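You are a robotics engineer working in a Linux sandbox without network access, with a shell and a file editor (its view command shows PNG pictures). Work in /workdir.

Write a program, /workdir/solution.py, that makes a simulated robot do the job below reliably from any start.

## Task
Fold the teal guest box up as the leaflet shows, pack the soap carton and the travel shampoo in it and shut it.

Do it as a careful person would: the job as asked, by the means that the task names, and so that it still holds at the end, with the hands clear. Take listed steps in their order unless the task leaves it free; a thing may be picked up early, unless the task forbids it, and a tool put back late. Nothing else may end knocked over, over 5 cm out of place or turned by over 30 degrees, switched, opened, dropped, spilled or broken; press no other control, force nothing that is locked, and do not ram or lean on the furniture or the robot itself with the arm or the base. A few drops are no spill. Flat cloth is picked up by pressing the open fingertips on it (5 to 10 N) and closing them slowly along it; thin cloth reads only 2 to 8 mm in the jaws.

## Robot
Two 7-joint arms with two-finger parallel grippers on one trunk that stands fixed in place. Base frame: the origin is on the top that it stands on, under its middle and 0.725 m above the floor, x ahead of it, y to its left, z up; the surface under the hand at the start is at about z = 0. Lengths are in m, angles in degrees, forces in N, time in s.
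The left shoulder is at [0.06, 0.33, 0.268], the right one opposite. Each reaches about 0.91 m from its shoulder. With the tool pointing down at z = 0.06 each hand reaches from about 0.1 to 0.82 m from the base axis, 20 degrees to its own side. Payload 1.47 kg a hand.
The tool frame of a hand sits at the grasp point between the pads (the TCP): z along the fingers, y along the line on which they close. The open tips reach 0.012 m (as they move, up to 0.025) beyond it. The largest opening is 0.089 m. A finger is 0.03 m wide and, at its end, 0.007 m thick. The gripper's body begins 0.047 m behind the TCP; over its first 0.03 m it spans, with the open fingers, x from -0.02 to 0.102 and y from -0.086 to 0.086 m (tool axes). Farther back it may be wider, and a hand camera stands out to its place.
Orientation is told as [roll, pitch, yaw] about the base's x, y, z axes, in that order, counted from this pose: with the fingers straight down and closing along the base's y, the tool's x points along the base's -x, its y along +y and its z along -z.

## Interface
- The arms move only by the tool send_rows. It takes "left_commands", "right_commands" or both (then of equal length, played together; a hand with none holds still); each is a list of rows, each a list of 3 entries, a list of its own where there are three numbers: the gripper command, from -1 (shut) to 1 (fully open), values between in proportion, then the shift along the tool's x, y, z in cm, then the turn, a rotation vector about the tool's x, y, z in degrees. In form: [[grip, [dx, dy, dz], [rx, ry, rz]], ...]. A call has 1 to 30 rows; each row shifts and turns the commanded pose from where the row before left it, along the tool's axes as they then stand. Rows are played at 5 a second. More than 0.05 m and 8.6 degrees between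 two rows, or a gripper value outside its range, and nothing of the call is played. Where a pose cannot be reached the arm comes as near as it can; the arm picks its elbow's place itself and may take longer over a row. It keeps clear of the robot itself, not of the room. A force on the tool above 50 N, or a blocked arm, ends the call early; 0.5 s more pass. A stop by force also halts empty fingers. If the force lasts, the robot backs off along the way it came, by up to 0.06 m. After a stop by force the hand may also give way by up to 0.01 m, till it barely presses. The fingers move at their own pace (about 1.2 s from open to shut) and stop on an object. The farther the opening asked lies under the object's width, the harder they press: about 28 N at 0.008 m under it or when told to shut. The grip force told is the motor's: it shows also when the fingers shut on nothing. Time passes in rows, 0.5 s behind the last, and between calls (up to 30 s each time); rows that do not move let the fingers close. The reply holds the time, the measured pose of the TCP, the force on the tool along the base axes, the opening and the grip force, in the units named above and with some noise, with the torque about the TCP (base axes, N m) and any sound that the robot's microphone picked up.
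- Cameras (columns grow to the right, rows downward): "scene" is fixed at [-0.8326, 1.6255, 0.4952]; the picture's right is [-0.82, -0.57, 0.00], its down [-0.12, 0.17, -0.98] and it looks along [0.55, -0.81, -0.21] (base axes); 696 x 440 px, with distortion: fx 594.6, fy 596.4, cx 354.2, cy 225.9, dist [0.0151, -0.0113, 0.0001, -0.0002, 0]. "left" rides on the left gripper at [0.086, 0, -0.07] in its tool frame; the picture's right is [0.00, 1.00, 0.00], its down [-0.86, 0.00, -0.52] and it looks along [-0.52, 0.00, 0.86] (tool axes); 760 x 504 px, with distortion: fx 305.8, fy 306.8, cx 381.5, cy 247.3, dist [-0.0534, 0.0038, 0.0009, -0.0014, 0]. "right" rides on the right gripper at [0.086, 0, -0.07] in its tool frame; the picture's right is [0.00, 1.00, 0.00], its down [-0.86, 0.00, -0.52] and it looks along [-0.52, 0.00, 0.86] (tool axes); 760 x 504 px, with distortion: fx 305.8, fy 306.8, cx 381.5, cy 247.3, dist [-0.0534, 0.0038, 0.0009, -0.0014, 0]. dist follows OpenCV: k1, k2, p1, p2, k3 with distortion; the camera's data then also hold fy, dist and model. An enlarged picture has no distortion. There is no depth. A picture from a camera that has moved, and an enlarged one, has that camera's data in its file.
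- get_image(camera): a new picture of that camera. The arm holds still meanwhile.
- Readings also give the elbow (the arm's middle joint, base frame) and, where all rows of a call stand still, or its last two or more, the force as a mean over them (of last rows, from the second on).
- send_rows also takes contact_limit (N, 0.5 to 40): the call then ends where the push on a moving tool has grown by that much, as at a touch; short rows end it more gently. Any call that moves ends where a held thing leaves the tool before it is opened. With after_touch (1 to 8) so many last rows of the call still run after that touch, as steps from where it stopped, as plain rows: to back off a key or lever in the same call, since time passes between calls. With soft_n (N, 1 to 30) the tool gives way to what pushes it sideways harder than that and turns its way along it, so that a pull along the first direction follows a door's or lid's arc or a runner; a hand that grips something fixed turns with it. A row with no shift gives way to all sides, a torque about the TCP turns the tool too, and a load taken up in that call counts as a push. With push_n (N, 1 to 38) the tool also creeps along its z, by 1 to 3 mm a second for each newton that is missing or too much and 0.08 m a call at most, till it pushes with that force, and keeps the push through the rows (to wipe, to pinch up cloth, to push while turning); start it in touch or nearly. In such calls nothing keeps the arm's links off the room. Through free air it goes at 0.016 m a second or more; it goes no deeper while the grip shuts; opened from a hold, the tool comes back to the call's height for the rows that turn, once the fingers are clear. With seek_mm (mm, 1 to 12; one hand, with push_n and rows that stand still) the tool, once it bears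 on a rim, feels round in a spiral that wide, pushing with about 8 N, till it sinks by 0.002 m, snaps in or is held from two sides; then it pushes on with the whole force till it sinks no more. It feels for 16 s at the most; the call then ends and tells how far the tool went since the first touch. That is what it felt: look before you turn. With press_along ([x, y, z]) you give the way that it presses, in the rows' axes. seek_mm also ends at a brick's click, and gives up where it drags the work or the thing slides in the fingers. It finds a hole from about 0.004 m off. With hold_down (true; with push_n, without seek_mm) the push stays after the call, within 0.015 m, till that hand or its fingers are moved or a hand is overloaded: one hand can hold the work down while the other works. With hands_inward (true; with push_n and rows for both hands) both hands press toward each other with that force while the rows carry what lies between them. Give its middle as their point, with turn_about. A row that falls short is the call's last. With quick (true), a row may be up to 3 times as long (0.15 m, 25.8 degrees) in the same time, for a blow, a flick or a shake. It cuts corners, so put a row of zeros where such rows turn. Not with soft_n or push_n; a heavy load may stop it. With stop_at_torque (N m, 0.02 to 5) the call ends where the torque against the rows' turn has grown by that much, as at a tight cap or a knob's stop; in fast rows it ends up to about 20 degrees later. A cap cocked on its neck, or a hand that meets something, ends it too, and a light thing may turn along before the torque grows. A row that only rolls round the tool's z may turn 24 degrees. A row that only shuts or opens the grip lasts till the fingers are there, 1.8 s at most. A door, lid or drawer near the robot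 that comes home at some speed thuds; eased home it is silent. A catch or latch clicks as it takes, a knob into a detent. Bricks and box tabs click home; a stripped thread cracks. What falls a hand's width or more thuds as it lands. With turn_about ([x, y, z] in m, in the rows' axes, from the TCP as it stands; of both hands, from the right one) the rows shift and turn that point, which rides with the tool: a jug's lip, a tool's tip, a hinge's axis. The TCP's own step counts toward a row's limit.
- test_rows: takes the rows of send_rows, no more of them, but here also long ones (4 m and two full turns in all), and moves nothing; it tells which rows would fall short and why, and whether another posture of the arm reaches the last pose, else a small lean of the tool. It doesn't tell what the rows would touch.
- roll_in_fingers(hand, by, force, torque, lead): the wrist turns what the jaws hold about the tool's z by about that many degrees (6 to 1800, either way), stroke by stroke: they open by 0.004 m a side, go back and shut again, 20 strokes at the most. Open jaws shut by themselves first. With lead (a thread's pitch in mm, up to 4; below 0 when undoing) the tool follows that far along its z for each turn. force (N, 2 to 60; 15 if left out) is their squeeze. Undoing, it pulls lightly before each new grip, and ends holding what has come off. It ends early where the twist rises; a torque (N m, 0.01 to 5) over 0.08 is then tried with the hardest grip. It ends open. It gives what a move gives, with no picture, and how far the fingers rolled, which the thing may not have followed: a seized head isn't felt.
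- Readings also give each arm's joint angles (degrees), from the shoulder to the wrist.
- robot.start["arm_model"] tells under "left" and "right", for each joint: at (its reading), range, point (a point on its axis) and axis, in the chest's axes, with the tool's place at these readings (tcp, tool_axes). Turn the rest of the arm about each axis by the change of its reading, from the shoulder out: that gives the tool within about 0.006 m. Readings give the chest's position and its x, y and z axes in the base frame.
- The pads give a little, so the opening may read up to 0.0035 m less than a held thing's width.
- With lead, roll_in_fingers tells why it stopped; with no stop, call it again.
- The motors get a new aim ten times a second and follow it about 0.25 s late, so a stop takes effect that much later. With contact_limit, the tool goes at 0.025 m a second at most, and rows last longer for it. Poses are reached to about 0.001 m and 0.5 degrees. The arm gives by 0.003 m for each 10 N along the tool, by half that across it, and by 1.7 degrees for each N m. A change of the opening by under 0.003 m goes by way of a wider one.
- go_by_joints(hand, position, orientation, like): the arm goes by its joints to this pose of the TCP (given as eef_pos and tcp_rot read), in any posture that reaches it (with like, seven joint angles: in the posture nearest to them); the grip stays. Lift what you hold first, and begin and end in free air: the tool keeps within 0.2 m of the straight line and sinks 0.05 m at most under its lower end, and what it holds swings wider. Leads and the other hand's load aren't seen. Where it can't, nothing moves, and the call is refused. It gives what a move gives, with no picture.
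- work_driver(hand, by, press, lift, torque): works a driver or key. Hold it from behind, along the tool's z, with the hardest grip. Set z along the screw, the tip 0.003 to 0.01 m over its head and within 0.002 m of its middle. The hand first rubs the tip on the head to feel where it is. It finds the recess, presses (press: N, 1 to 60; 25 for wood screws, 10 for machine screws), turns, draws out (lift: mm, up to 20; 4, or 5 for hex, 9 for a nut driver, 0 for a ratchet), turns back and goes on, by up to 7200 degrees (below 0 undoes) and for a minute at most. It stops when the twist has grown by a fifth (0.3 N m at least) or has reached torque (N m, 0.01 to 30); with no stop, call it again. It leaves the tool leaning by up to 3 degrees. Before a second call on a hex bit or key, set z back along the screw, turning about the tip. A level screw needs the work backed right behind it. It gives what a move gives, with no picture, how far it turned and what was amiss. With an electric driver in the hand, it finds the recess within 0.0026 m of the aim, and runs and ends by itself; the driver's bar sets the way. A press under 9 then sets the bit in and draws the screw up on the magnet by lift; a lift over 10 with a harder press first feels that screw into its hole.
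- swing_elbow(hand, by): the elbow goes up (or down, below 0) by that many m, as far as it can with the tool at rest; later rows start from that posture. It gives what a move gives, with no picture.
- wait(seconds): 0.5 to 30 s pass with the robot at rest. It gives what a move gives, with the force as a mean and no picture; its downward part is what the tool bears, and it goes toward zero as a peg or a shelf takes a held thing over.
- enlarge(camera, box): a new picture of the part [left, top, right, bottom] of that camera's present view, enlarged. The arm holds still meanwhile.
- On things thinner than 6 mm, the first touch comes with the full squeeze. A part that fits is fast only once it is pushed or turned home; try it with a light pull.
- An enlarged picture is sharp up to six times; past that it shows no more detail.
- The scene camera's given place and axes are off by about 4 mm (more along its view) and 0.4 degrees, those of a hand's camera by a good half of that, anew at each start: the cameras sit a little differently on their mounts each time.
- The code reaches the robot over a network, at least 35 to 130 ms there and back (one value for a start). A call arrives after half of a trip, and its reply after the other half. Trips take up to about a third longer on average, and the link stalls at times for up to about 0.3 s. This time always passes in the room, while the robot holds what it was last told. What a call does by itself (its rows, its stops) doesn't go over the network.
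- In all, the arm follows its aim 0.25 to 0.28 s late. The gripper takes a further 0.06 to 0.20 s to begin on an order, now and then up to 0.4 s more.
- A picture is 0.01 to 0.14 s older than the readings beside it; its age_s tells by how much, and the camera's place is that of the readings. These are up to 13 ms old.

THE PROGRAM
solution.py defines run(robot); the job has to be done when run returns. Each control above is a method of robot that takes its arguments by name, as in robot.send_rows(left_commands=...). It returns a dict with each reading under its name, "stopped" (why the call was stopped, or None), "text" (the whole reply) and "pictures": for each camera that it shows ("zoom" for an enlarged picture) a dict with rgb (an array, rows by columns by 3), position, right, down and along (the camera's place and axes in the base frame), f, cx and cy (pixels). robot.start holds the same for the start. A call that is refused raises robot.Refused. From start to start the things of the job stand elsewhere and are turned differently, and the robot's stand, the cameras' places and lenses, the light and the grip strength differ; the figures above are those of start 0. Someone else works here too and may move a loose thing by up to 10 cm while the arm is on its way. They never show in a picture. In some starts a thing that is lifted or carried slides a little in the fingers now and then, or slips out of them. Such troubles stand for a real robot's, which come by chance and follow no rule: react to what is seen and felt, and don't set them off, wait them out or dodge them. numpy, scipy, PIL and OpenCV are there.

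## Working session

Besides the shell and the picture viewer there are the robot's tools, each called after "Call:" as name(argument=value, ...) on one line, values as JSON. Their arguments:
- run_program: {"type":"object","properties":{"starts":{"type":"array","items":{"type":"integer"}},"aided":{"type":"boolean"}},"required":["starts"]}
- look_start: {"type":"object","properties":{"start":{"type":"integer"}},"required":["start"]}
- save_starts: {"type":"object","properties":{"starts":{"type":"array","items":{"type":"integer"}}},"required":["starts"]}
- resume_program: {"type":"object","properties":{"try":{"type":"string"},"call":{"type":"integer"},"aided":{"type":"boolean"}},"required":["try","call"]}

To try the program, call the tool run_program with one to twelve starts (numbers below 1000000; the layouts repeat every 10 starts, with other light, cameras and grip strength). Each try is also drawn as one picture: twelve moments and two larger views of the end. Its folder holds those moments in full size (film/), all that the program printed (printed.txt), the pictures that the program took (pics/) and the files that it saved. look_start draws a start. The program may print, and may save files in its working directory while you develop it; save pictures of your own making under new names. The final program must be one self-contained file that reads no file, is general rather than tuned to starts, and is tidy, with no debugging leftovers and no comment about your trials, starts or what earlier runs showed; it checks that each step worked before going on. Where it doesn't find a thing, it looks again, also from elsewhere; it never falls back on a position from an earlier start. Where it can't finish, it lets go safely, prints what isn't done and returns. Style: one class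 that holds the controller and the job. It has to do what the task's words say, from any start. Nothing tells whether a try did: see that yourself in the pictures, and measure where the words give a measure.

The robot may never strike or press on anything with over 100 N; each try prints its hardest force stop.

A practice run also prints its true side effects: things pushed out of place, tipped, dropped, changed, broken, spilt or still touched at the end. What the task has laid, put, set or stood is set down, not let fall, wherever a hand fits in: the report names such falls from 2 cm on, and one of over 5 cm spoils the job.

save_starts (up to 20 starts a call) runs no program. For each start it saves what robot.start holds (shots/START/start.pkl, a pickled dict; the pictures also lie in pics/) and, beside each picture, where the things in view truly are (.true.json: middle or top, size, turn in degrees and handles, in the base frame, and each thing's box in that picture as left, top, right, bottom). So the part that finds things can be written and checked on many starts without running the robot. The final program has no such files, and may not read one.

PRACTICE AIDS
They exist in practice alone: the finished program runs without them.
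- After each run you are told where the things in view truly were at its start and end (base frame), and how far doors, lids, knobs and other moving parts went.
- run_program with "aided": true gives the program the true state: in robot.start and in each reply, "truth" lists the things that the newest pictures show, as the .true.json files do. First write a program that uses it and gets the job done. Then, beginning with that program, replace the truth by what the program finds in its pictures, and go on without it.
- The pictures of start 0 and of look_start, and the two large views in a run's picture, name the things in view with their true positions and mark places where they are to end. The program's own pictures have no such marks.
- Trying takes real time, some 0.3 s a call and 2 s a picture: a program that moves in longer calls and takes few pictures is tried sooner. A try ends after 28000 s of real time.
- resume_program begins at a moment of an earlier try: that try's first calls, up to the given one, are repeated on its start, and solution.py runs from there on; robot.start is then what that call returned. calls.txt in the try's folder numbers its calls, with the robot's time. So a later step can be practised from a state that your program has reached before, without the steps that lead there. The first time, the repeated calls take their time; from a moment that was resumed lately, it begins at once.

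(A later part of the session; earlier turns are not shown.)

```bash
cd /workdir; cat dev/src/00_head.py dev/src/10_arms.py dev/src/80_job.py; cat dev/e.py
```

```text
"""Folds the teal guest box from its flat blank, packs soap and shampoo, and shuts it.

World lengths are in metres. Places on the box are in millimetres in the box's own frame:
u to its right, v towards the lid, z up, from the middle of its floor.
"""
import re
from collections import namedtuple
from contextlib import suppress
from functools import lru_cache
from itertools import product

import cv2
import numpy as np
from scipy.optimize import minimize
from scipy.spatial.transform import Rotation

HANDS = ("left", "right")
SIDE = {"left": 1, "right": -1}
OTHER = {"left": "right", "right": "left"}
X, Y, Z = np.eye(3)
OPEN = 0.089
FINGER = 0.03               # a finger's width
ROW_TIME = 0.2
FRONT_LIMIT = 0.37          # the blank stays behind this x: the leaflet or the table's edge is there
CARRY_LIMIT = 0.3           # what a hand carries stays behind this x, so that it is over the table
DRAG_FOLLOWS = 0.68         # the share of a dragging stroke that the blank follows
PRELOAD = 0.0025
FLAT_WORK, FRONT_WORK, BOX_WORK = 0.19, 0.26, 0.29      # x of the box's middle at three stages of the job
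# Card springs back: how far each kind of flap is creased, where it should rest then, and the least that will do.
Crease = namedtuple("Crease", "angle rest least")
CREASES = {"front": Crease(170, 83, 76), "front ear": Crease(168, 88, 68), "back ear": Crease(161, 85, 72),
           "inner": Crease(97, 39, 28), "wing": Crease(179, 94, 84), "tuck": Crease(103, 54, 40)}
SPRING = 0.6                # the share of any further creasing that stays
SIDE_WALL = ("outer", "rim", "inner", "front ear", "back ear")      # what a finished side wall is made of
SPRUNG = {"outer": 54, "rim": 46, "inner": 64}      # how a rolled side wall rests if its tabs have not caught
HELD = 10                   # the lid leans this far from upright while its wings are creased
CLOSING = (0.27, 0.11, 86)  # to be shut, the box stands at this x and y and is turned this far, its front to one hand
AJAR = 58                   # the lid leans this far from upright while its tuck flap is bent in
ITEMS = {"soap": (0.082, 0.052, 0.024), "shampoo": (0.103, 0.042, 0.022)}
ENOUGH_OF = {"soap": 2000, "shampoo": 380}      # how well the views must bear an item out, in pixels of its colour
GOOD_FIT = 0.67             # the share of the box's outline that a view must bear out
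ELBOW_ROOM = 0.425          # the elbows stay this near the middle: a wall may stand beside an arm
MOST_SWING = 44             # the arm does not keep its elbow swung farther than this
# Grasps by how far the hand leans: how far from an item's middle it takes hold, and by how much it opens wider.
LEANS = {0: (0.0, 0.026), 15: (0.0, 0.026), 30: (0.02, 0.026), 42: (0.02, 0.022), 52: (0.026, 0.016), 62: (0.028, 0.016)}
MOUNT_DOUBT = (0.0025, 0.0025, 0.004, 0.005, 0.005, 0.005)   # how far (m, radians) a hand's camera may sit askew
# Where the fingertips go to look round: x, distance from the middle, z, and how far the camera is turned outward.
# The last figure is the share of an item's pixels that will do by then.
VIEWPOINTS = ((0.3, 0.16, 0.24, 0, 1), (0.29, 0.14, 0.21, 90, 1), (0.29, 0.48, 0.26, 0, 1), (0.3, 0.3, 0.3, -35, 1),
              (0.25, 0.6, 0.22, 10, 1), (0.37, 0.15, 0.33, 25, 0.35))
POLE = (np.array([0.0, 0.0, 0.1]), np.array([-0.1, 0.0, 0.7]))

# A hand's state: the point midway between the fingertips, the tool's axes, and the opening.
Pose = namedtuple("Pose", "tip axes gap")
# A hand camera's view: its place, axes and lens, and maps of what is hidden, teal's edges, each colour and brightness.
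View = namedtuple("View", "hand place axes lens hidden slopes colours light")
# Soap or shampoo as it lies: its middle, the heading of its length, its length, width and height, and its label's side.
Item = namedtuple("Item", "centre yaw size label")
# A hold on an item: the hand's pose as it took it, over which end its camera is, and how far it leans.
Grip = namedtuple("Grip", "name hand grasp camera lean")

# A panel of the flat blank: what it hangs on, a point of that crease, the way out from it, its outline.
Panel = namedtuple("Panel", "parent crease out outline")
Edges = namedtuple("Edges", "outline panel point out cut")
CARD = 1.9
HALF_U, HALF_V, WALL, EAR = 90.6, 58.3, 58.3, 54.5


def draw_blank():
    def both_sides(half):
        return half + [(-u, v) for u, v in half[::-1]]

    notch = [(11 * np.cos(a), -116.6 + 11 * np.sin(a)) for a in (1.3, 0.8, 0.4, 0.0)]
    corner = [(56.2 + 22 * np.cos(a), 262 + 22 * np.sin(a)) for a in np.linspace(0, np.pi / 2, 5)]
    blank = {
        "floor": Panel(None, (0, 0), (0, 1), both_sides([(90.75, -58.5), (90.75, 58.5)])),
        "front": Panel("floor", (0, -58.5), (0, -1), both_sides(notch + [(88.5, -116.6), (88.5, -58.5)])),
        "back": Panel("floor", (0, 58.5), (0, 1), both_sides([(88.5, 58.5), (88.5, 116.5)])),
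        "lid": Panel("back", (0, 116.5), (0, 1), both_sides([(82.5, 116.5), (82.5, 231.3)])),
        "tuck": Panel("lid", (0, 231.3), (0, 1), both_sides([(78.2, 231.3)] + corner)),
    }
    ear = [(88.5, 60.5), (138, 61), (142.8, 65), (142.8, 98.9), (118, 112.8), (88.5, 114.9)]
    wing = [(82.5, 119.8), (92, 121.1), (101, 126), (110, 134), (122.8, 150.5), (132.3, 167.8), (132.3, 209), (82.5, 227)]
    for side in (1, -1):
        for name, parent, crease, outline in (
                ("front ear", "front", (88.5, -88), [(u, -v) for u, v in ear]),
                ("back ear", "back", (88.5, 88), ear),
                ("outer", "floor", (90.75, 0), [(90.75, -59.2), (148.9, -59.2), (148.9, 59.2), (90.75, 59.2)]),
                ("rim", ("outer", side), (148.9, 0), [(148.9, -57), (153.6, -56), (153.6, 56), (148.9, 57)]),
                ("inner", ("rim", side), (153.6, 0), [(153.6, -56), (210.4, -53), (210.4, 53), (153.6, 56)]),
                ("wing", "lid", (82.5, 185), wing)):
            blank[name, side] = Panel(parent, (side * crease[0], crease[1]), (side, 0),
                                      [(side * u, v) for u, v in outline][::side])
    return {name: Panel(p.parent, np.r_[p.crease, CARD / 2], np.r_[p.out, 0.0],
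                        np.c_[p.outline, np.full(len(p.outline), CARD / 2)]) for name, p in blank.items()}


def map_blank():
    """A picture of the flat blank, two pixels to the mm, that holds each panel's number."""
    numbers = np.full((1200, 1200), -1, np.int16)
    for number, outline in PANELS + [(-1, slot) for slot in SLOTS]:
        cv2.fillPoly(numbers, [np.round(16 * (2 * outline[:, :2] + 599.5)).astype(np.int32)], number, shift=4)
    return numbers


def panel_at(points):
    column, row = np.clip(np.nan_to_num(2 * points[:, :2]) + 600, 0, 1199).astype(int).T
    return BLANK_MAP[row, column]


def trace_blank():
    """Points along all outlines: the outline's and the panel's number, the way out, and whether it is a cut edge."""
    rows = []
    for index, (number, outline) in enumerate(PANELS + [(NAMES.index("floor"), slot) for slot in SLOTS]):
        for start, end in zip(outline, np.roll(outline, -1, axis=0)):
            count = int(np.ceil(np.linalg.norm(end - start) / 7))
            rows += [np.r_[index, number, start + (end - start) * share, np.cross(end - start, Z)]
                     for share in (np.arange(count) + 0.5) / max(count, 1)]
    rows = np.array(rows)
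    outlines, panels, points, outs = rows[:, 0].astype(int), rows[:, 1].astype(int), rows[:, 2:5], rows[:, 5:]
    outs /= np.linalg.norm(outs, axis=1)[:, None]
    outs[panel_at(points + 1.5 * outs) == panels] *= -1
    beyond = panel_at(points + 1.5 * outs)
    parents = np.array([NAMES.index(panel.parent or name) for name, panel in BLANK.items()])
    return Edges(outlines, panels, points, outs, (beyond < 0) | ((parents[beyond] != panels) & (parents[panels] != beyond)))


def hangs_on(name, other):
    return name is not None and (name == other or hangs_on(BLANK[name].parent, other))


BLANK = draw_blank()
NAMES = list(BLANK)
HANGS_ON = np.array([[hangs_on(name, other) for other in NAMES] for name in NAMES])
PANELS = list(enumerate(panel.outline for panel in BLANK.values()))
SLOTS = [np.array([(u * 85.2, v * 21.5, CARD / 2), (u * 89.4, v * 21.5, CARD / 2), (u * 89.4, v * 44.2, CARD / 2),
                   (u * 85.2, v * 44.2, CARD / 2)]) for u in (1, -1) for v in (1, -1)]
BLANK_MAP = map_blank()
EDGES = trace_blank()


@lru_cache(maxsize=None)
def item_parts(name, size, label):
    """The corners of an item's convex parts about its middle, and whether each part has the item's colour.

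    The shampoo has a band of its cap's colour on one face only, on the side `label`.
    """
    def block(xs, ys=(-0.5, 0.5), zs=(-0.5, 0.5)):
        corners = np.array([(x, y, z) for x in xs for y in ys for z in zs]) * ITEMS[name]
        return corners if size[1] > size[2] else corners[:, [0, 2, 1]]

    if name == "soap":
        return [(block((-0.5, 0.5)), 1)]
    cap = np.array([(x * size[0], 0.009 * cosd(a), 0.009 * sind(a)) for x in (0.33, 0.5) for a in range(0, 360, 45)])
    band = np.vstack([block([x], (-0.45, 0.45), [label * z]) for x, z in ((-0.485, 0.35), (-0.385, 0.5))])
    return [(cap, 1), (block((-0.385, 0.33)), 0), (block((-0.485, -0.385)), 0), (band, 1)]


class Failed(Exception):
    """A step did not work and may be tried again."""


class GiveUp(Exception):
    """A step did not work, even when tried again."""


def turn(axis, degrees):
    axis = np.asarray(axis, float)
    return Rotation.from_rotvec(axis / np.linalg.norm(axis) * np.radians(degrees)).as_matrix()


def unit(vector):
    return np.asarray(vector, float) / np.linalg.norm(vector)


def heading(vector):
    return np.degrees(np.arctan2(vector[1], vector[0]))


def wrap(degrees):
    return (degrees + 180.0) % 360.0 - 180.0


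def cosd(degrees):
    return np.cos(np.radians(degrees))


def sind(degrees):
    return np.sin(np.radians(degrees))


def tool(camera, fingers=-Z):
    """Tool axes with the fingers pointing along `fingers` and the camera on the side `camera`."""
    z = unit(fingers)
    x = unit(camera - z * np.dot(camera, z))
    return np.column_stack([x, np.cross(z, x), z])


def finger_length(gap):
    """How far the fingertips reach beyond the TCP; they swing forward as they shut."""
    return np.sqrt(0.0546 ** 2 - (gap / 2 - 0.0089) ** 2) - 0.0293


def tcp_of(pose):
    return pose.tip - pose.axes[:, 2] * finger_length(pose.gap)


def lifted(pose, height):
    return pose._replace(tip=pose.tip + Z * height)


def drawn_back(pose, distance):
    return pose._replace(tip=pose.tip - pose.axes[:, 2] * distance)


def hand_outline(pose):
    """The points of a hand that stand out farthest: fingertips, knuckles, camera, plug and wrist."""
    tips, knuckles = pose.gap / 2 + 0.01, 0.052 + 0.38 * pose.gap
    points = [(0.015, tips, 0.012), (-0.015, tips, 0.012), (0.02, knuckles, -0.05), (-0.02, knuckles, -0.05),
              (0.11, 0.025, -0.08), (-0.058, 0.022, -0.1), (0.04, 0.04, -0.2), (-0.04, 0.04, -0.2)]
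    return tcp_of(pose) + np.array([(x, side * y, z) for side in (1, 0, -1) for x, y, z in points]) @ pose.axes.T


def stand_off(normal):
    """How far (mm) the axis of shut fingers is from a card that they touch; `normal` is in the tool's x, y."""
    x, y = np.abs(normal)
    return CARD / 2 + max(15 * x + 4 * y, 6 * x + 12.5 * y)


def kind(name):
    return name if isinstance(name, str) else name[0]


def springs_back_to(name, degrees):
    return CREASES[kind(name)].rest + SPRING * (degrees - CREASES[kind(name)].angle)


class Job:
    def __init__(self, robot):
        self.robot = robot
        self.reply = robot.start
        self.arm_model = robot.start["arm_model"]
        self.chest = np.array(robot.start["chest position"])
        self.aim = {hand: self.measured(hand) for hand in HANDS}
        self.room = {hand: max(ELBOW_ROOM, SIDE[hand] * self.aim[hand].tip[1]) for hand in HANDS}
        self.work_y, self.roomy_side = 0.0, 1
        for hand in HANDS:
            self.room[hand] += max(0.0, self.crowding(hand, self.joints(hand))[0])
        self.centre, self.axes = None, None
        self.folds, self.last_seen = dict.fromkeys(BLANK, 0.0), dict.fromkeys(BLANK, 0.0)
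        self.mounts = {hand: np.zeros(6) for hand in HANDS}
        self.crease_angles = {name: CREASES[kind(name)].angle for name in BLANK if kind(name) in CREASES}
        self.lost, self.unsure = {"box", *ITEMS}, True
        self.items, self.packed, self.held, self.grips_tried = {}, {}, None, []
        self.holder, self.clicks, self.rolled, self.locked = None, 0, {}, []
        self.dbg_init()  #dbg

    # ------------------------------------------------------------------ readings

    def measured(self, hand, gap=None):
        gap = self.width(hand) if gap is None else gap
        axes = Rotation.from_euler("xyz", self.reply[hand + "_tcp_rot"], degrees=True).as_matrix() @ tool(-X)
        return Pose(np.array(self.reply[hand + "_eef_pos"]) + axes[:, 2] * finger_length(gap), axes, gap)

    def width(self, hand):
        return float(np.clip(self.reply[hand + "_gripper_width"], 0.0, OPEN))

    def force(self, hand):
        return np.array(self.reply[hand + "_ft_force"])

    def joints(self, hand):
        return np.array(self.reply[hand + "_joint angles"], float)

    def off_aim(self, hand):
        return np.linalg.norm(self.measured(hand, self.aim[hand].gap).tip - self.aim[hand].tip)

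    def listen(self, reply):
        """Counts the clicks that a reply tells of, and passes it on."""
        self.clicks += sum(line.count("click") for line in reply["text"].splitlines() if "heard" in line)
        return reply

    def resync(self, hand):
        """After a touch the commanded pose is known only roughly, till the next move by joints."""
        self.aim[hand] = self.measured(hand, self.aim[hand].gap)

    # ------------------------------------------------------------------ the arms' postures

    def roomy(self, hand):
        return self.room[hand] > 0.55

    def shoulder(self, hand):
        return self.chest + self.arm_model[hand]["point"][0]

    def chain(self, hand, joints):
        """TCP, tool axes, and a point and the direction of each joint's axis."""
        model = self.arm_model[hand]
        own_axes = np.array(model["axis"]) / np.linalg.norm(model["axis"], axis=1)[:, None]
        steps = Rotation.from_rotvec(own_axes * np.radians(joints - np.array(model["at"]))[:, None]).as_matrix()
        frame, origin, points, axes = np.eye(3), self.chest, [], []
        for point, axis, step in zip(np.array(model["point"]), own_axes, steps):
            points.append(origin + frame @ point)
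            axes.append(frame @ axis)
            origin, frame = origin + frame @ (point - step @ point), frame @ step
        return origin + frame @ model["tcp"], frame @ np.array(model["tool_axes"]).T, np.array(points), np.array(axes)

    def crowding(self, hand, joints):
        """By how much (m) the arm reaches towards a wall, the camera pole or a joint's end."""
< truncated lines 308-435 >
... by)

    def set_gap(self, hand, gap):
        """Opens or shuts the fingers with their tips staying at their height."""
        goal = self.aim[hand]._replace(gap=gap)
        return self.play({hand: self.line(self.aim[hand], [goal]) + [goal] * 2})

    def rise(self, hand, height):
        """Lifts the fingertips straight up to at least `height`."""
        if self.aim[hand].tip[2] < height - 0.002:
            self.move(hand, self.shifted(hand, Z * (height - self.aim[hand].tip[2])))
        self.true_up(hand)

    def true_up(self, hand):
        """In free air: takes out what touches and rows that fell short have left of an error."""
        twist = Rotation.from_matrix(self.aim[hand].axes.T @ self.measured(hand).axes).magnitude()
        if self.off_aim(hand) + 0.05 * twist > 0.0018:
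            self.by_joints(hand, self.aim[hand], self.joints(hand))

    def at_arms_length(self, hand, pose, least):
        outward = (pose.tip - self.shoulder(hand)) * [1, 1, 0]
        tip = pose.tip + unit(outward) * max(0.0, least - np.linalg.norm(outward))
        return pose._replace(tip=tip - X * max(0.0, tip[0] - max(self.front_limit(hand), pose.tip[0])))

    def front_limit(self, hand):
        return CARRY_LIMIT if self.held and self.held.hand == hand else np.inf

    def level_path(self, hand, goal):
        """Rows to `goal` that pass round the arm's own base and turn the wrist the way it can go."""
        start, shoulder = self.aim[hand], self.shoulder(hand)
        wrist = [self.wrist_angle(hand, pose) for pose in (start, goal)]
        bearing = [heading(pose.tip - shoulder) for pose in (start, goal)]
        reach = [np.linalg.norm((pose.tip - shoulder)[:2]) for pose in (start, goal)]
        yaw = wrist[1] - wrist[0] + bearing[1] - bearing[0]
        lean = Rotation.from_matrix(start.axes.T @ turn(Z, -yaw) @ goal.axes).as_rotvec()
        stages = []
        for share in np.linspace(0, 1, 2 + int(max(abs(yaw), 3 * abs(bearing[1] - bearing[0])) / 40))[1:]:
            axes = turn(Z, yaw * share) @ start.axes @ Rotation.from_rotvec(lean * share).as_matrix()
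            stage = Pose(start.tip + (goal.tip - start.tip) * share, axes, goal.gap)
            stages.append(self.at_arms_length(hand, stage, min(0.26, *reach)))
        return self.line(start._replace(gap=goal.gap), stages)

    def by_joints(self, hand, pose, posture):
        """Goes to the pose in the posture nearest to `posture`. False if the arm finds no way."""
        orientation = Rotation.from_matrix(pose.axes @ tool(-X).T).as_euler("xyz", degrees=True)
        try:
            self.reply = self.listen(self.robot.go_by_joints(hand=hand, position=tcp_of(pose).tolist(),
                                                             orientation=orientation.tolist(), like=posture.tolist()))
        except self.robot.Refused:
            self.log('   <refused', hand, pose.tip, str(__import__('sys').exc_info()[1])[:200])  #dbg
            return False
        self.aim[hand], self.holder = pose, None if self.holder == hand else self.holder
        self.dbg_row({hand: [pose]}, {"joints": posture.round()})  #dbg
        return True

    def joint_route(self, hand, across, posture):
        """Stations on or above the rows `across`, with postures, between which the arm sags and swings out least."""
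        routes, now = [], self.joints(hand)
        allowed = max(0.0, *(self.crowding(hand, joints).max() for joints in (now, posture)))
        for count, anew, reach in ((1, False, 0.265), (2, False, 0.265), (2, True, 0.265), (3, False, 0.265), (3, True, 0.265),
                                   (2, True, 0.33), (3, True, 0.33), (5, False, 0.265), (5, True, 0.265), (5, True, 0.31)):
            stations = [self.at_arms_length(hand, lifted(across[max(len(across) * k // count - 1, 0)], 0.01), reach)
                        for k in range(1, count)]
            if reach > 0.3 and any(np.linalg.norm(pose.tip - self.aim[OTHER[hand]].tip) < 0.2 for pose in stations):
                continue
            postures = [self.best_posture(hand, [station])[1] if anew else
                        self.solve(hand, now + (posture - now) * (k + 1) / count, station, 6)
                        for k, station in enumerate(stations)] + [posture]
            passed = [first + share * (second - first) for first, second in zip([now] + postures, postures)
                      for share in (0.25, 0.5, 0.75, 1.0)]
            track = np.array([self.chain(hand, joints)[0] for joints in [now] + passed])
            sag = track[[0, -1], 2].min() - track[:, 2].min()
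            overhang = track[:, 0].max() - max(self.front_limit(hand) + 0.008, *track[[0, -1], 0])
            crowding = max(self.crowding(hand, joints).max() for joints in passed) - allowed
            trouble = max(sag - 0.008, crowding - 0.006, overhang / 2)
            routes.append((max(trouble, 0.0) + 0.001 * count, sag, list(zip(stations + across[-1:], postures))))
            if trouble < 0.002:
                break
        self.log('   <route', hand, [round(float(route[0]), 3) for route in routes])  #dbg
        return min(routes, key=lambda route: route[0])[1:]

    def travel(self, hand, goal, height, then=()):
        """Up to `height`, across, and down to `goal`, in a posture that also suits the poses `then`."""
        self.rise(hand, height)
        above = goal._replace(tip=np.r_[goal.tip[:2], max(height, goal.tip[2])])
        across = self.level_path(hand, above)
        down = self.line(above, [goal]) if above.tip[2] > goal.tip[2] else []
        last = then[-1] if then else goal
        ahead = down + self.line(goal, [*then, last._replace(tip=np.r_[last.tip[:2], max(height, 0.1, last.tip[2])])])
        if self.worst_crowding(hand, self.joints(hand), across + ahead) < 0.002:
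            stopped = self.play({hand: across + down})
        else:
            if abs(self.aim[hand].gap - goal.gap) > 0.001:
                self.play({hand: self.line(self.aim[hand], [self.aim[hand]._replace(gap=goal.gap)])})
            posture = self.best_posture(hand, [above] + ahead)[1]
            sag, route = self.joint_route(hand, across, posture)
            if sag > 0.02 and height < 0.15:
                return self.travel(hand, goal, height + max(sag, 0.04), then)
            arrived = [self.by_joints(hand, *station) for station in route][-1]
            if not arrived:
                detour = Pose(np.array([0.29, SIDE[hand] * 0.3, max(0.2, height)]), tool(X), goal.gap)
                self.by_joints(hand, detour, self.best_posture(hand, [detour])[1])
                if not any(self.by_joints(hand, pose, posture) for pose in (above, lifted(above, 0.06), lifted(above, 0.14))):
                    raise Failed(f"the {hand} arm finds no way")
            stopped = self.reply["stopped"] or (self.move(hand, goal) if self.aim[hand].tip[2] > goal.tip[2] + 1e-4 else None)
        if not stopped and 0.004 < self.off_aim(hand) < 0.015:
            self.true_up(hand)
        if stopped or self.off_aim(hand) > 0.006:
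            self.resync(hand)
            raise Failed(f"the {hand} arm did not get where it was sent")

    def reachable(self, hand, pose):
        """Asks the robot whether some posture of the arm reaches the pose."""
        text = self.robot.test_rows(**{hand + "_commands": [self.row(self.aim[hand], pose)]})["text"]
        self.log('   <test', hand, pose.tip.round(3), text[:260])  #dbg
        return "fall short" not in text or "another posture" in text

    def park(self, hand, y=0.25):
        side = SIDE[hand]
        camera = side * Y if y < 0.3 else X
        self.travel(hand, Pose(np.array([0.29, side * y, 0.12]), tool(camera), self.aim[hand].gap), 0.1)

    def touch_down(self, hand, floor=-0.003, speed=0.015):
        """Lowers the hand gently till it touches, but no lower than `floor`. True at a touch."""
        last = self.aim[hand]
        stopped = self.move(hand, self.shifted(hand, Z * (floor - last.tip[2])), speed=speed, contact_limit=3)
        self.aim[hand] = last._replace(tip=np.r_[last.tip[:2], self.aim[hand].tip[2]])
        return bool(stopped)

    def press_against(self, hand, direction, most, force=6.0):
        """Steps along the table till an edge pushes back with `force`. False if none does within `most`."""
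        gone, table = 0.0, self.measured(hand).tip[2]
        while gone < most:
            bearing, risen = max(self.force(hand)[2], 0.0), self.measured(hand).tip[2] - table
            missing = force + np.dot(self.force(hand), direction) + 0.5 * bearing
            if missing < 0 and risen < 0.0006:
                return True
            step = np.clip(missing * 0.0004, 0.0006 * (missing > 0), 0.0025)
            sink = min(risen, 0.001) if risen >= 0.0006 else -0.0003 * max(bearing - 3.5, 0.0)
            self.play({hand: [self.shifted(hand, direction * step - Z * sink)] * 3})
            gone += max(step, 0.001)
        return missing < 2

    def hold_down(self, hand, point, axes):
        """Pins the card to the table with shut fingers; the push stays till the hand is moved."""
        low = Pose(point + Z * 0.008, axes, 0.0)
        self.travel(hand, lifted(low, 0.082), 0.09, then=[low])
        posture = self.solve(hand, self.joints(hand), low, 6)
        if abs(posture[1]) < 15 and abs(posture[2]) > 60:       # so near the shoulder's singularity the arm trembles
            self.by_joints(hand, self.aim[hand], self.solve(hand, self.joints(hand), self.aim[hand], 8, 0.15))
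        self.move(hand, low)
        self.touch_down(hand)
        self.press_on(hand)

    def press_on(self, hand):
        self.move(hand, self.shifted(hand, -Z * 0.0003 * max(12 - self.force(hand)[2], 0)), speed=0.008)
        for _ in range(3):
            if not self.play({hand: [self.aim[hand]] * 5}, push_n=18, hold_down=True):
                break
        self.resync(hand)
        self.holder = hand

    def ease(self, hand, points):
        """How far (m) points lie inside the part of the table where an upright hand works easily."""
        points = np.asarray(points)[..., :2]
        own, other = (np.linalg.norm(points - self.shoulder(h)[:2], axis=-1) for h in (hand, OTHER[hand]))
        nearest = 0.22 if self.roomy(hand) else 0.25
        return np.minimum.reduce([own - nearest, 0.6 - own, other - 0.22, np.linalg.norm(points, axis=-1) - 0.14,
                                  points[..., 0] - 0.11, 0.33 - points[..., 0]])

    def body_clearance(self, pose):
        """How far (m) a hand stays from the arms' bases and the camera pole, and before the gap between them."""
        outline, wrist = hand_outline(pose), drawn_back(pose, 0.25).tip
        bases = [np.linalg.norm((outline - self.shoulder(hand))[:, :2], axis=1).min() - 0.08 for hand in HANDS]
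        pole = np.linalg.norm(outline[:, :2] - [0.005, 0.0], axis=1).min() - 0.058
        return min(*bases, pole, max(wrist[0] + 0.02, abs(wrist[1]) - 0.45))

    def make_room(self, hand, *points):
        """Parks the other hand if it is near the way of this one to the points."""
        other, tip = OTHER[hand], self.aim[OTHER[hand]].tip
        needed, most = max(SIDE[other] * point[1] for point in points) + 0.17, 0.5 if self.roomy(other) else 0.345
        if tip[0] > 0.1 and SIDE[other] * tip[1] < min(needed, most - 0.005):
            self.park(other, 0.25 if needed < 0.25 else np.clip(needed + 0.04, 0.345, most))
    # ------------------------------------------------------------------ the job

    def repeat(self, action, done, trouble, tries=3):
        """Does `action` till `done()` holds. After each mishap the hands let go and all is looked at anew."""
        for tries_left in range(tries, -1, -1):
            try:
                if self.unsure:
                    self.hands_off()
                    self.survey()
                    self.unsure = False
                if done():
                    return
                if tries_left:
                    action()
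            except (Failed, self.robot.Refused) as mishap:
                print(f"Looking again: {mishap}.")
                self.log('   <%d> MISHAP' % self.robot.n, mishap)  #dbg
                self.lost.add("box")
                self.unsure = True
        raise GiveUp(trouble)

    def hands_off(self):
        """Sets down or lets go of whatever the hands hold, and lifts them clear."""
        if self.held:
            with suppress(Failed):
                self.check_held()
                self.put_aside()
        if self.held:
            self.touch_down(self.held.hand, floor=0.004, speed=0.025)
            with suppress(Failed):
                self.release()
        for hand in HANDS:
            self.resync(hand)
            if 0.0008 < self.width(hand) < 0.01:
                self.set_gap(hand, 0.035)
        for hand in HANDS:
            self.rise(hand, self.clear_height())
        apart = self.aim["left"].tip - self.aim["right"].tip
        if np.linalg.norm(apart) < 0.2:
            aside = 0.04 * unit(apart * [1, 1, 0])
            forward = X * np.clip(0.29 - min(pose.tip[0] for pose in self.aim.values()), 0.0, 0.07)
            self.play({hand: self.line(self.aim[hand], [self.shifted(hand, forward + SIDE[hand] * aside)]) for hand in HANDS})

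    def find_things(self):
        """Finds all things, and chooses the work place: an arm has room as far out as it stood or a thing lies."""
        self.repeat(self.survey, lambda: not self.lost, "the hands cannot look round")
        for hand in HANDS:
            self.room[hand] = max(self.room[hand], *(SIDE[hand] * item.centre[1] + 0.05 for item in self.items.values()))
        self.work_y = 0.025 * sum(SIDE[hand] for hand in HANDS if self.roomy(hand))
        self.roomy_side = 1 if self.work_y >= 0 else -1

    def do(self):
        steps = [("find the box, the soap and the shampoo", self.find_things),
                 ("clear the work place", self.clear_place),
                 ("crease the front wall", self.crease_front_wall),
                 ("crease the front ears", self.crease_front_ears),
                 ("crease the back ears and the side walls", self.crease_side_flaps),
                 ("set up and lock the walls", self.set_up_walls),
                 ("pack the soap and the shampoo", self.pack),
                 ("crease the lid's flaps", self.prepare_lid),
                 ("shut the lid", self.close_box)]
        try:
            while steps:
                steps[0][1]()
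                self.log('   <%d> DONE' % self.robot.n, steps[0][0])  #dbg
                steps.pop(0)
            print("The box is folded, packed and shut.")
        except GiveUp as trouble:
            print(f"Stopped: {trouble}. Not done: {'; '.join(what for what, _ in steps)}.")
        self.hands_off()
import os, re, sys, traceback
PEEK = set()
def run(robot):
    j = Job(robot)
    try: j.do()
    except Exception as e:
        j.log(traceback.format_exc()); print('CRASH', j.robot.n, repr(e))
```

```bash
cd /workdir; sed -n 66,200p dev/src/10_arms.py; cat dev/src/30_look.py
```

```text
            origin, frame = origin + frame @ (point - step @ point), frame @ step
        return origin + frame @ model["tcp"], frame @ np.array(model["tool_axes"]).T, np.array(points), np.array(axes)

    def crowding(self, hand, joints):
        """By how much (m) the arm reaches towards a wall, the camera pole or a joint's end."""
        tcp, _, points, axes = self.chain(hand, joints)
        room = max(self.room[hand], SIDE[hand] * tcp[1])
        across = abs(axes[3][1])
        elbow = SIDE[hand] * points[3][1] + 0.1 * across + 0.05 * np.sqrt(1.0 - min(across, 1.0) ** 2)
        upper_arm = SIDE[hand] * (0.25 * points[1][1] + 0.75 * points[2][1]) + 0.05
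        limbs = np.array([points[2], points[3], (points[3] + points[4]) / 2, points[4]]) - POLE[0]
        along = unit(POLE[1] - POLE[0])
        from_pole = np.linalg.norm(limbs - np.outer(limbs @ along, along), axis=1)
        low, high = np.array(self.arm_model[hand]["range"]).T
        ends = (np.maximum(low - joints, joints - high) + 4.0) * 0.002
        behind = -0.1 - 0.8 * max(points[3][2] - 0.35, 0.0) - points[3][0]
        line = unit(points[5] - points[1])
        sideways = unit(np.cross(Z, line)) @ unit(np.cross(np.cross(line, points[3] - points[1]), line))
        swung = 0.3 * (abs(sideways) - sind(MOST_SWING))
        folded = 0.205 - np.linalg.norm((points[6] - points[0])[:2])
        twisted = 0.0003 * (abs(joints[2]) - 90)
        return np.r_[elbow - room, upper_arm - room, behind, swung, [0.11, 0.14, 0.09, 0.09] - from_pole, folded, twisted, ends]

    def solve(self, hand, joints, pose, steps, aside=None):
        """The posture at `pose` that takes the least motion, or has the elbow `aside` m out of the arm's plane."""
        for _ in range(steps):
            tcp, frame, points, axes = self.chain(hand, joints)
            error = np.r_[tcp_of(pose) - tcp, Rotation.from_matrix(pose.axes @ frame.T).as_rotvec()]
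            jacobian = np.vstack([np.cross(axes, tcp - points).T, axes.T])
            if aside is not None:
                inward = SIDE[hand] * unit(np.cross(points[5] - points[1], Z))
                error = np.r_[error, aside - inward @ (points[3] - points[1])]
                jacobian = np.vstack([jacobian, np.cross(axes, points[3] - points) @ inward * (np.arange(7) < 3)])
            step = np.degrees(jacobian.T @ np.linalg.solve(jacobian @ jacobian.T + 1e-5 * np.eye(len(error)), error))
            joints = joints + step * min(1.0, 25 / np.abs(step).max(initial=1e-9))
        return joints

    def worst_crowding(self, hand, joints, poses):
        """The most that the arm is crowded as rows lead it through the poses."""
        worst = -1.0
        for pose in poses:
            joints = self.solve(hand, joints, pose, 2)
            worst = max(worst, self.crowding(hand, joints).max())
        missed = np.linalg.norm(self.chain(hand, joints)[0] - tcp_of(poses[-1]))
        return worst if missed < 0.003 else worst + 1.0

    def wrist_angle(self, hand, pose):
        """The camera's bearing from the arm's own plane; the wrist cannot turn through 180 degrees."""
        upright = Rotation.align_vectors([-Z], [pose.axes[:, 2]])[0].as_matrix() @ pose.axes
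        return wrap(heading(upright[:, 0]) - heading(pose.tip - self.shoulder(hand)))

    def best_posture(self, hand, poses):
        """The crowding, and an elbow-up posture at the first pose swung as far as all the poses need."""
        bearing = -SIDE[hand] * heading(poses[0].tip - self.shoulder(hand))
        seed = np.array([bearing, -10.0, 0.0, 140.0, 0.0, 50.0, SIDE[hand] * self.wrist_angle(hand, poses[0])])
        upright, found = self.solve(hand, seed, poses[0], 10, 0.0), []
        for offsets in ((0.0, 0.03, 0.06, 0.09, 0.12, 0.15, 0.18), (-0.04, -0.08, -0.12)):
            joints = upright
            for aside in offsets:
                joints = self.solve(hand, joints, poses[0], 6, aside)
                if abs(joints[2]) > 90:
                    joints = joints * [1, -1, 1, 1, 1, 1, 1] + [180, 0, 180, 0, 0, 0, 0]
                joints[::2] = wrap(joints[::2])
                found.append((self.worst_crowding(hand, joints, poses), joints))
                if found[-1][0] < -0.005:
                    return found[-1]
        return min(found, key=lambda option: option[0])

    # ------------------------------------------------------------------ moving

    @staticmethod
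    def row(last, pose):
        shift = 100 * last.axes.T @ (tcp_of(pose) - tcp_of(last))
        twist = Rotation.from_matrix(last.axes.T @ pose.axes).as_rotvec(degrees=True)
        return [float(np.clip(2 * pose.gap / OPEN - 1, -1, 1)), shift.tolist(), twist.tolist()]

    def play(self, paths, resumes=4, **options):
        """Plays {hand: [Pose, ...]}, a row for each pose. Returns why it stopped, or None.

        It goes on after a stop that is no obstacle: card leaving the fingers, or a jolt on the holding hand.
        """
        count = max(len(path) for path in paths.values())
        paths = {hand: list(path) + [path[-1]] * (count - len(path)) for hand, path in paths.items()}
        if self.holder in paths:
            self.holder = None
        for first in range(0, count, 30):
            commands = {}
            for hand, path in paths.items():
                poses = [self.aim[hand]] + path[first:first + 30]
                commands[hand + "_commands"] = [self.row(*pair) for pair in zip(poses, poses[1:])]
                self.aim[hand] = poses[-1]
            self.reply = self.listen(self.robot.send_rows(**commands, **options))
            self.dbg_row(paths, options)  #dbg
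            stopped = self.reply["stopped"]
            if not stopped:
                continue
            jolted, at_row = f"({self.holder} hand)" in stopped, re.search(r"row (\d+)", stopped)
            if resumes and at_row and (jolted or "left the tool" in stopped):
                row = first + int(at_row[1]) - 1
                self.aim.update({hand: self.measured(hand, path[row].gap) for hand, path in paths.items()})
                if jolted:
                    self.resync(self.holder)
                    self.press_on(self.holder)
                return self.play({hand: self.line(self.aim[hand], [path[row]], 0.04) + path[row + 1:]
                                  for hand, path in paths.items()}, resumes - 1, **options)
            for hand in paths:
                self.resync(hand)
            return stopped
        return None

    @staticmethod
    def line(start, goals, speed=0.2, spin=40.0):
        """Rows along straight lines from `start` through the poses `goals`."""
        path = []
        for goal in goals:
            twist = Rotation.from_matrix(start.axes.T @ goal.axes).as_rotvec()
            angle = np.linalg.norm(twist)
            length = np.linalg.norm(goal.tip - start.tip)
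            swing = length + 0.025 * angle + abs(finger_length(goal.gap) - finger_length(start.gap))
            time = max(length / speed, swing / 0.24, np.degrees(angle) / spin, abs(goal.gap - start.gap) / 0.07)
            count = max(1, int(np.ceil(time / ROW_TIME - 1e-6)))
            for share in np.arange(1, count + 1) / count:
                path.append(Pose(start.tip + (goal.tip - start.tip) * share,
                                 start.axes @ Rotation.from_rotvec(twist * share).as_matrix(),
                                 start.gap + (goal.gap - start.gap) * share))
            start = goal
        return path

    def move(self, hand, *goals, speed=0.2, spin=40.0, **options):
        return self.play({hand: self.line(self.aim[hand], goals, speed, spin)}, **options)

    def shifted(self, hand, by):
        return self.aim[hand]._replace(tip=self.aim[hand].tip + by)

    def set_gap(self, hand, gap):
    # ------------------------------------------------------------------ looking

    def look(self, view):
        """Brings the box's place and folds up to date. False if the view speaks against what is expected."""
        expected, in_view = (self.centre, self.axes, self.folds), self.match_edges(view, 4)[3].sum()
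        found, looked_for = self.follow_box([view])
        if looked_for < 18:
            self.centre, self.axes, self.folds = expected
            found, looked_for = self.fit_nearby([view])
        self.dbg_look(found, looked_for, in_view)  #dbg
        if found < max(18, GOOD_FIT * looked_for):
            self.centre, self.axes, self.folds = expected
            return in_view < 40
        self.last_seen = dict(self.folds)
        return True

    def confirm(self, hand):
        if not self.look(self.view(hand)):
            raise Failed("the box does not look as it should")

    def check_box(self, hand):
        """Looks at the box just before touching it, and gives the step up if it has been moved."""
        before = [self.at(u, v) for u in (-150, 150) for v in (-100, 100)]
        self.confirm(hand)
        after = [self.at(u, v) for u in (-150, 150) for v in (-100, 100)]
        if np.linalg.norm(np.subtract(after, before), axis=1).max() > 0.015:
            raise Failed("the box is not where it was")

    def check_item(self, hand, name):
        before = self.items[name]
        if not self.find_item([self.view(hand)], name):
            raise Failed(f"the {name} is not to be seen where it was")
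        now = self.items[name]
        turned = wrap(now.yaw - before.yaw) if name == "shampoo" else wrap(2 * (now.yaw - before.yaw)) / 2
        self.items[name] = now._replace(yaw=before.yaw + turned)
        if np.linalg.norm(now.centre - before.centre) > 0.025 or abs(turned) > 15 or now.size != before.size:
            raise Failed(f"the {name} is not where it was")

    def clear_height(self):
        """A height at which fingertips pass over all of the box."""
        return max(0.1, self.corners()[:, 2].max() + 0.035)

    def overview(self, hand):
        pose = Pose(np.array([0.31, self.centre[1], 0.25]), tool(X), OPEN)
        self.make_room(hand, pose.tip)
        self.travel(hand, pose, 0.25)
        self.confirm(hand)

    def survey(self):
        """Looks from one place after another till all that is lost is found."""
        views, clear = [], self.clear_height()
        for x, y, z, outward, share in VIEWPOINTS:
            hands = sorted((hand for hand in HANDS if self.room[hand] > y + 0.1),
                           key=lambda hand: SIDE[hand] * self.aim[hand].tip[1])
            for hand in hands:
                pose = Pose(np.array([x, SIDE[hand] * y, max(z, clear)]), tool(turn(Z, SIDE[hand] * outward) @ X), OPEN)
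                self.travel(hand, pose, max(self.aim[hand].tip[2], clear))
            views += [self.view(hand) for hand in hands]
            if hands and len(views) > 2:
                self.lost = {name for name in sorted(self.lost)
                             if not (self.find_box(views) if name == "box" else self.find_item(views, name, share))}
                self.dbg_state('survey')  #dbg
                if not self.lost:
                    return
        raise GiveUp(f"the {min(self.lost)} is nowhere to be seen")
```

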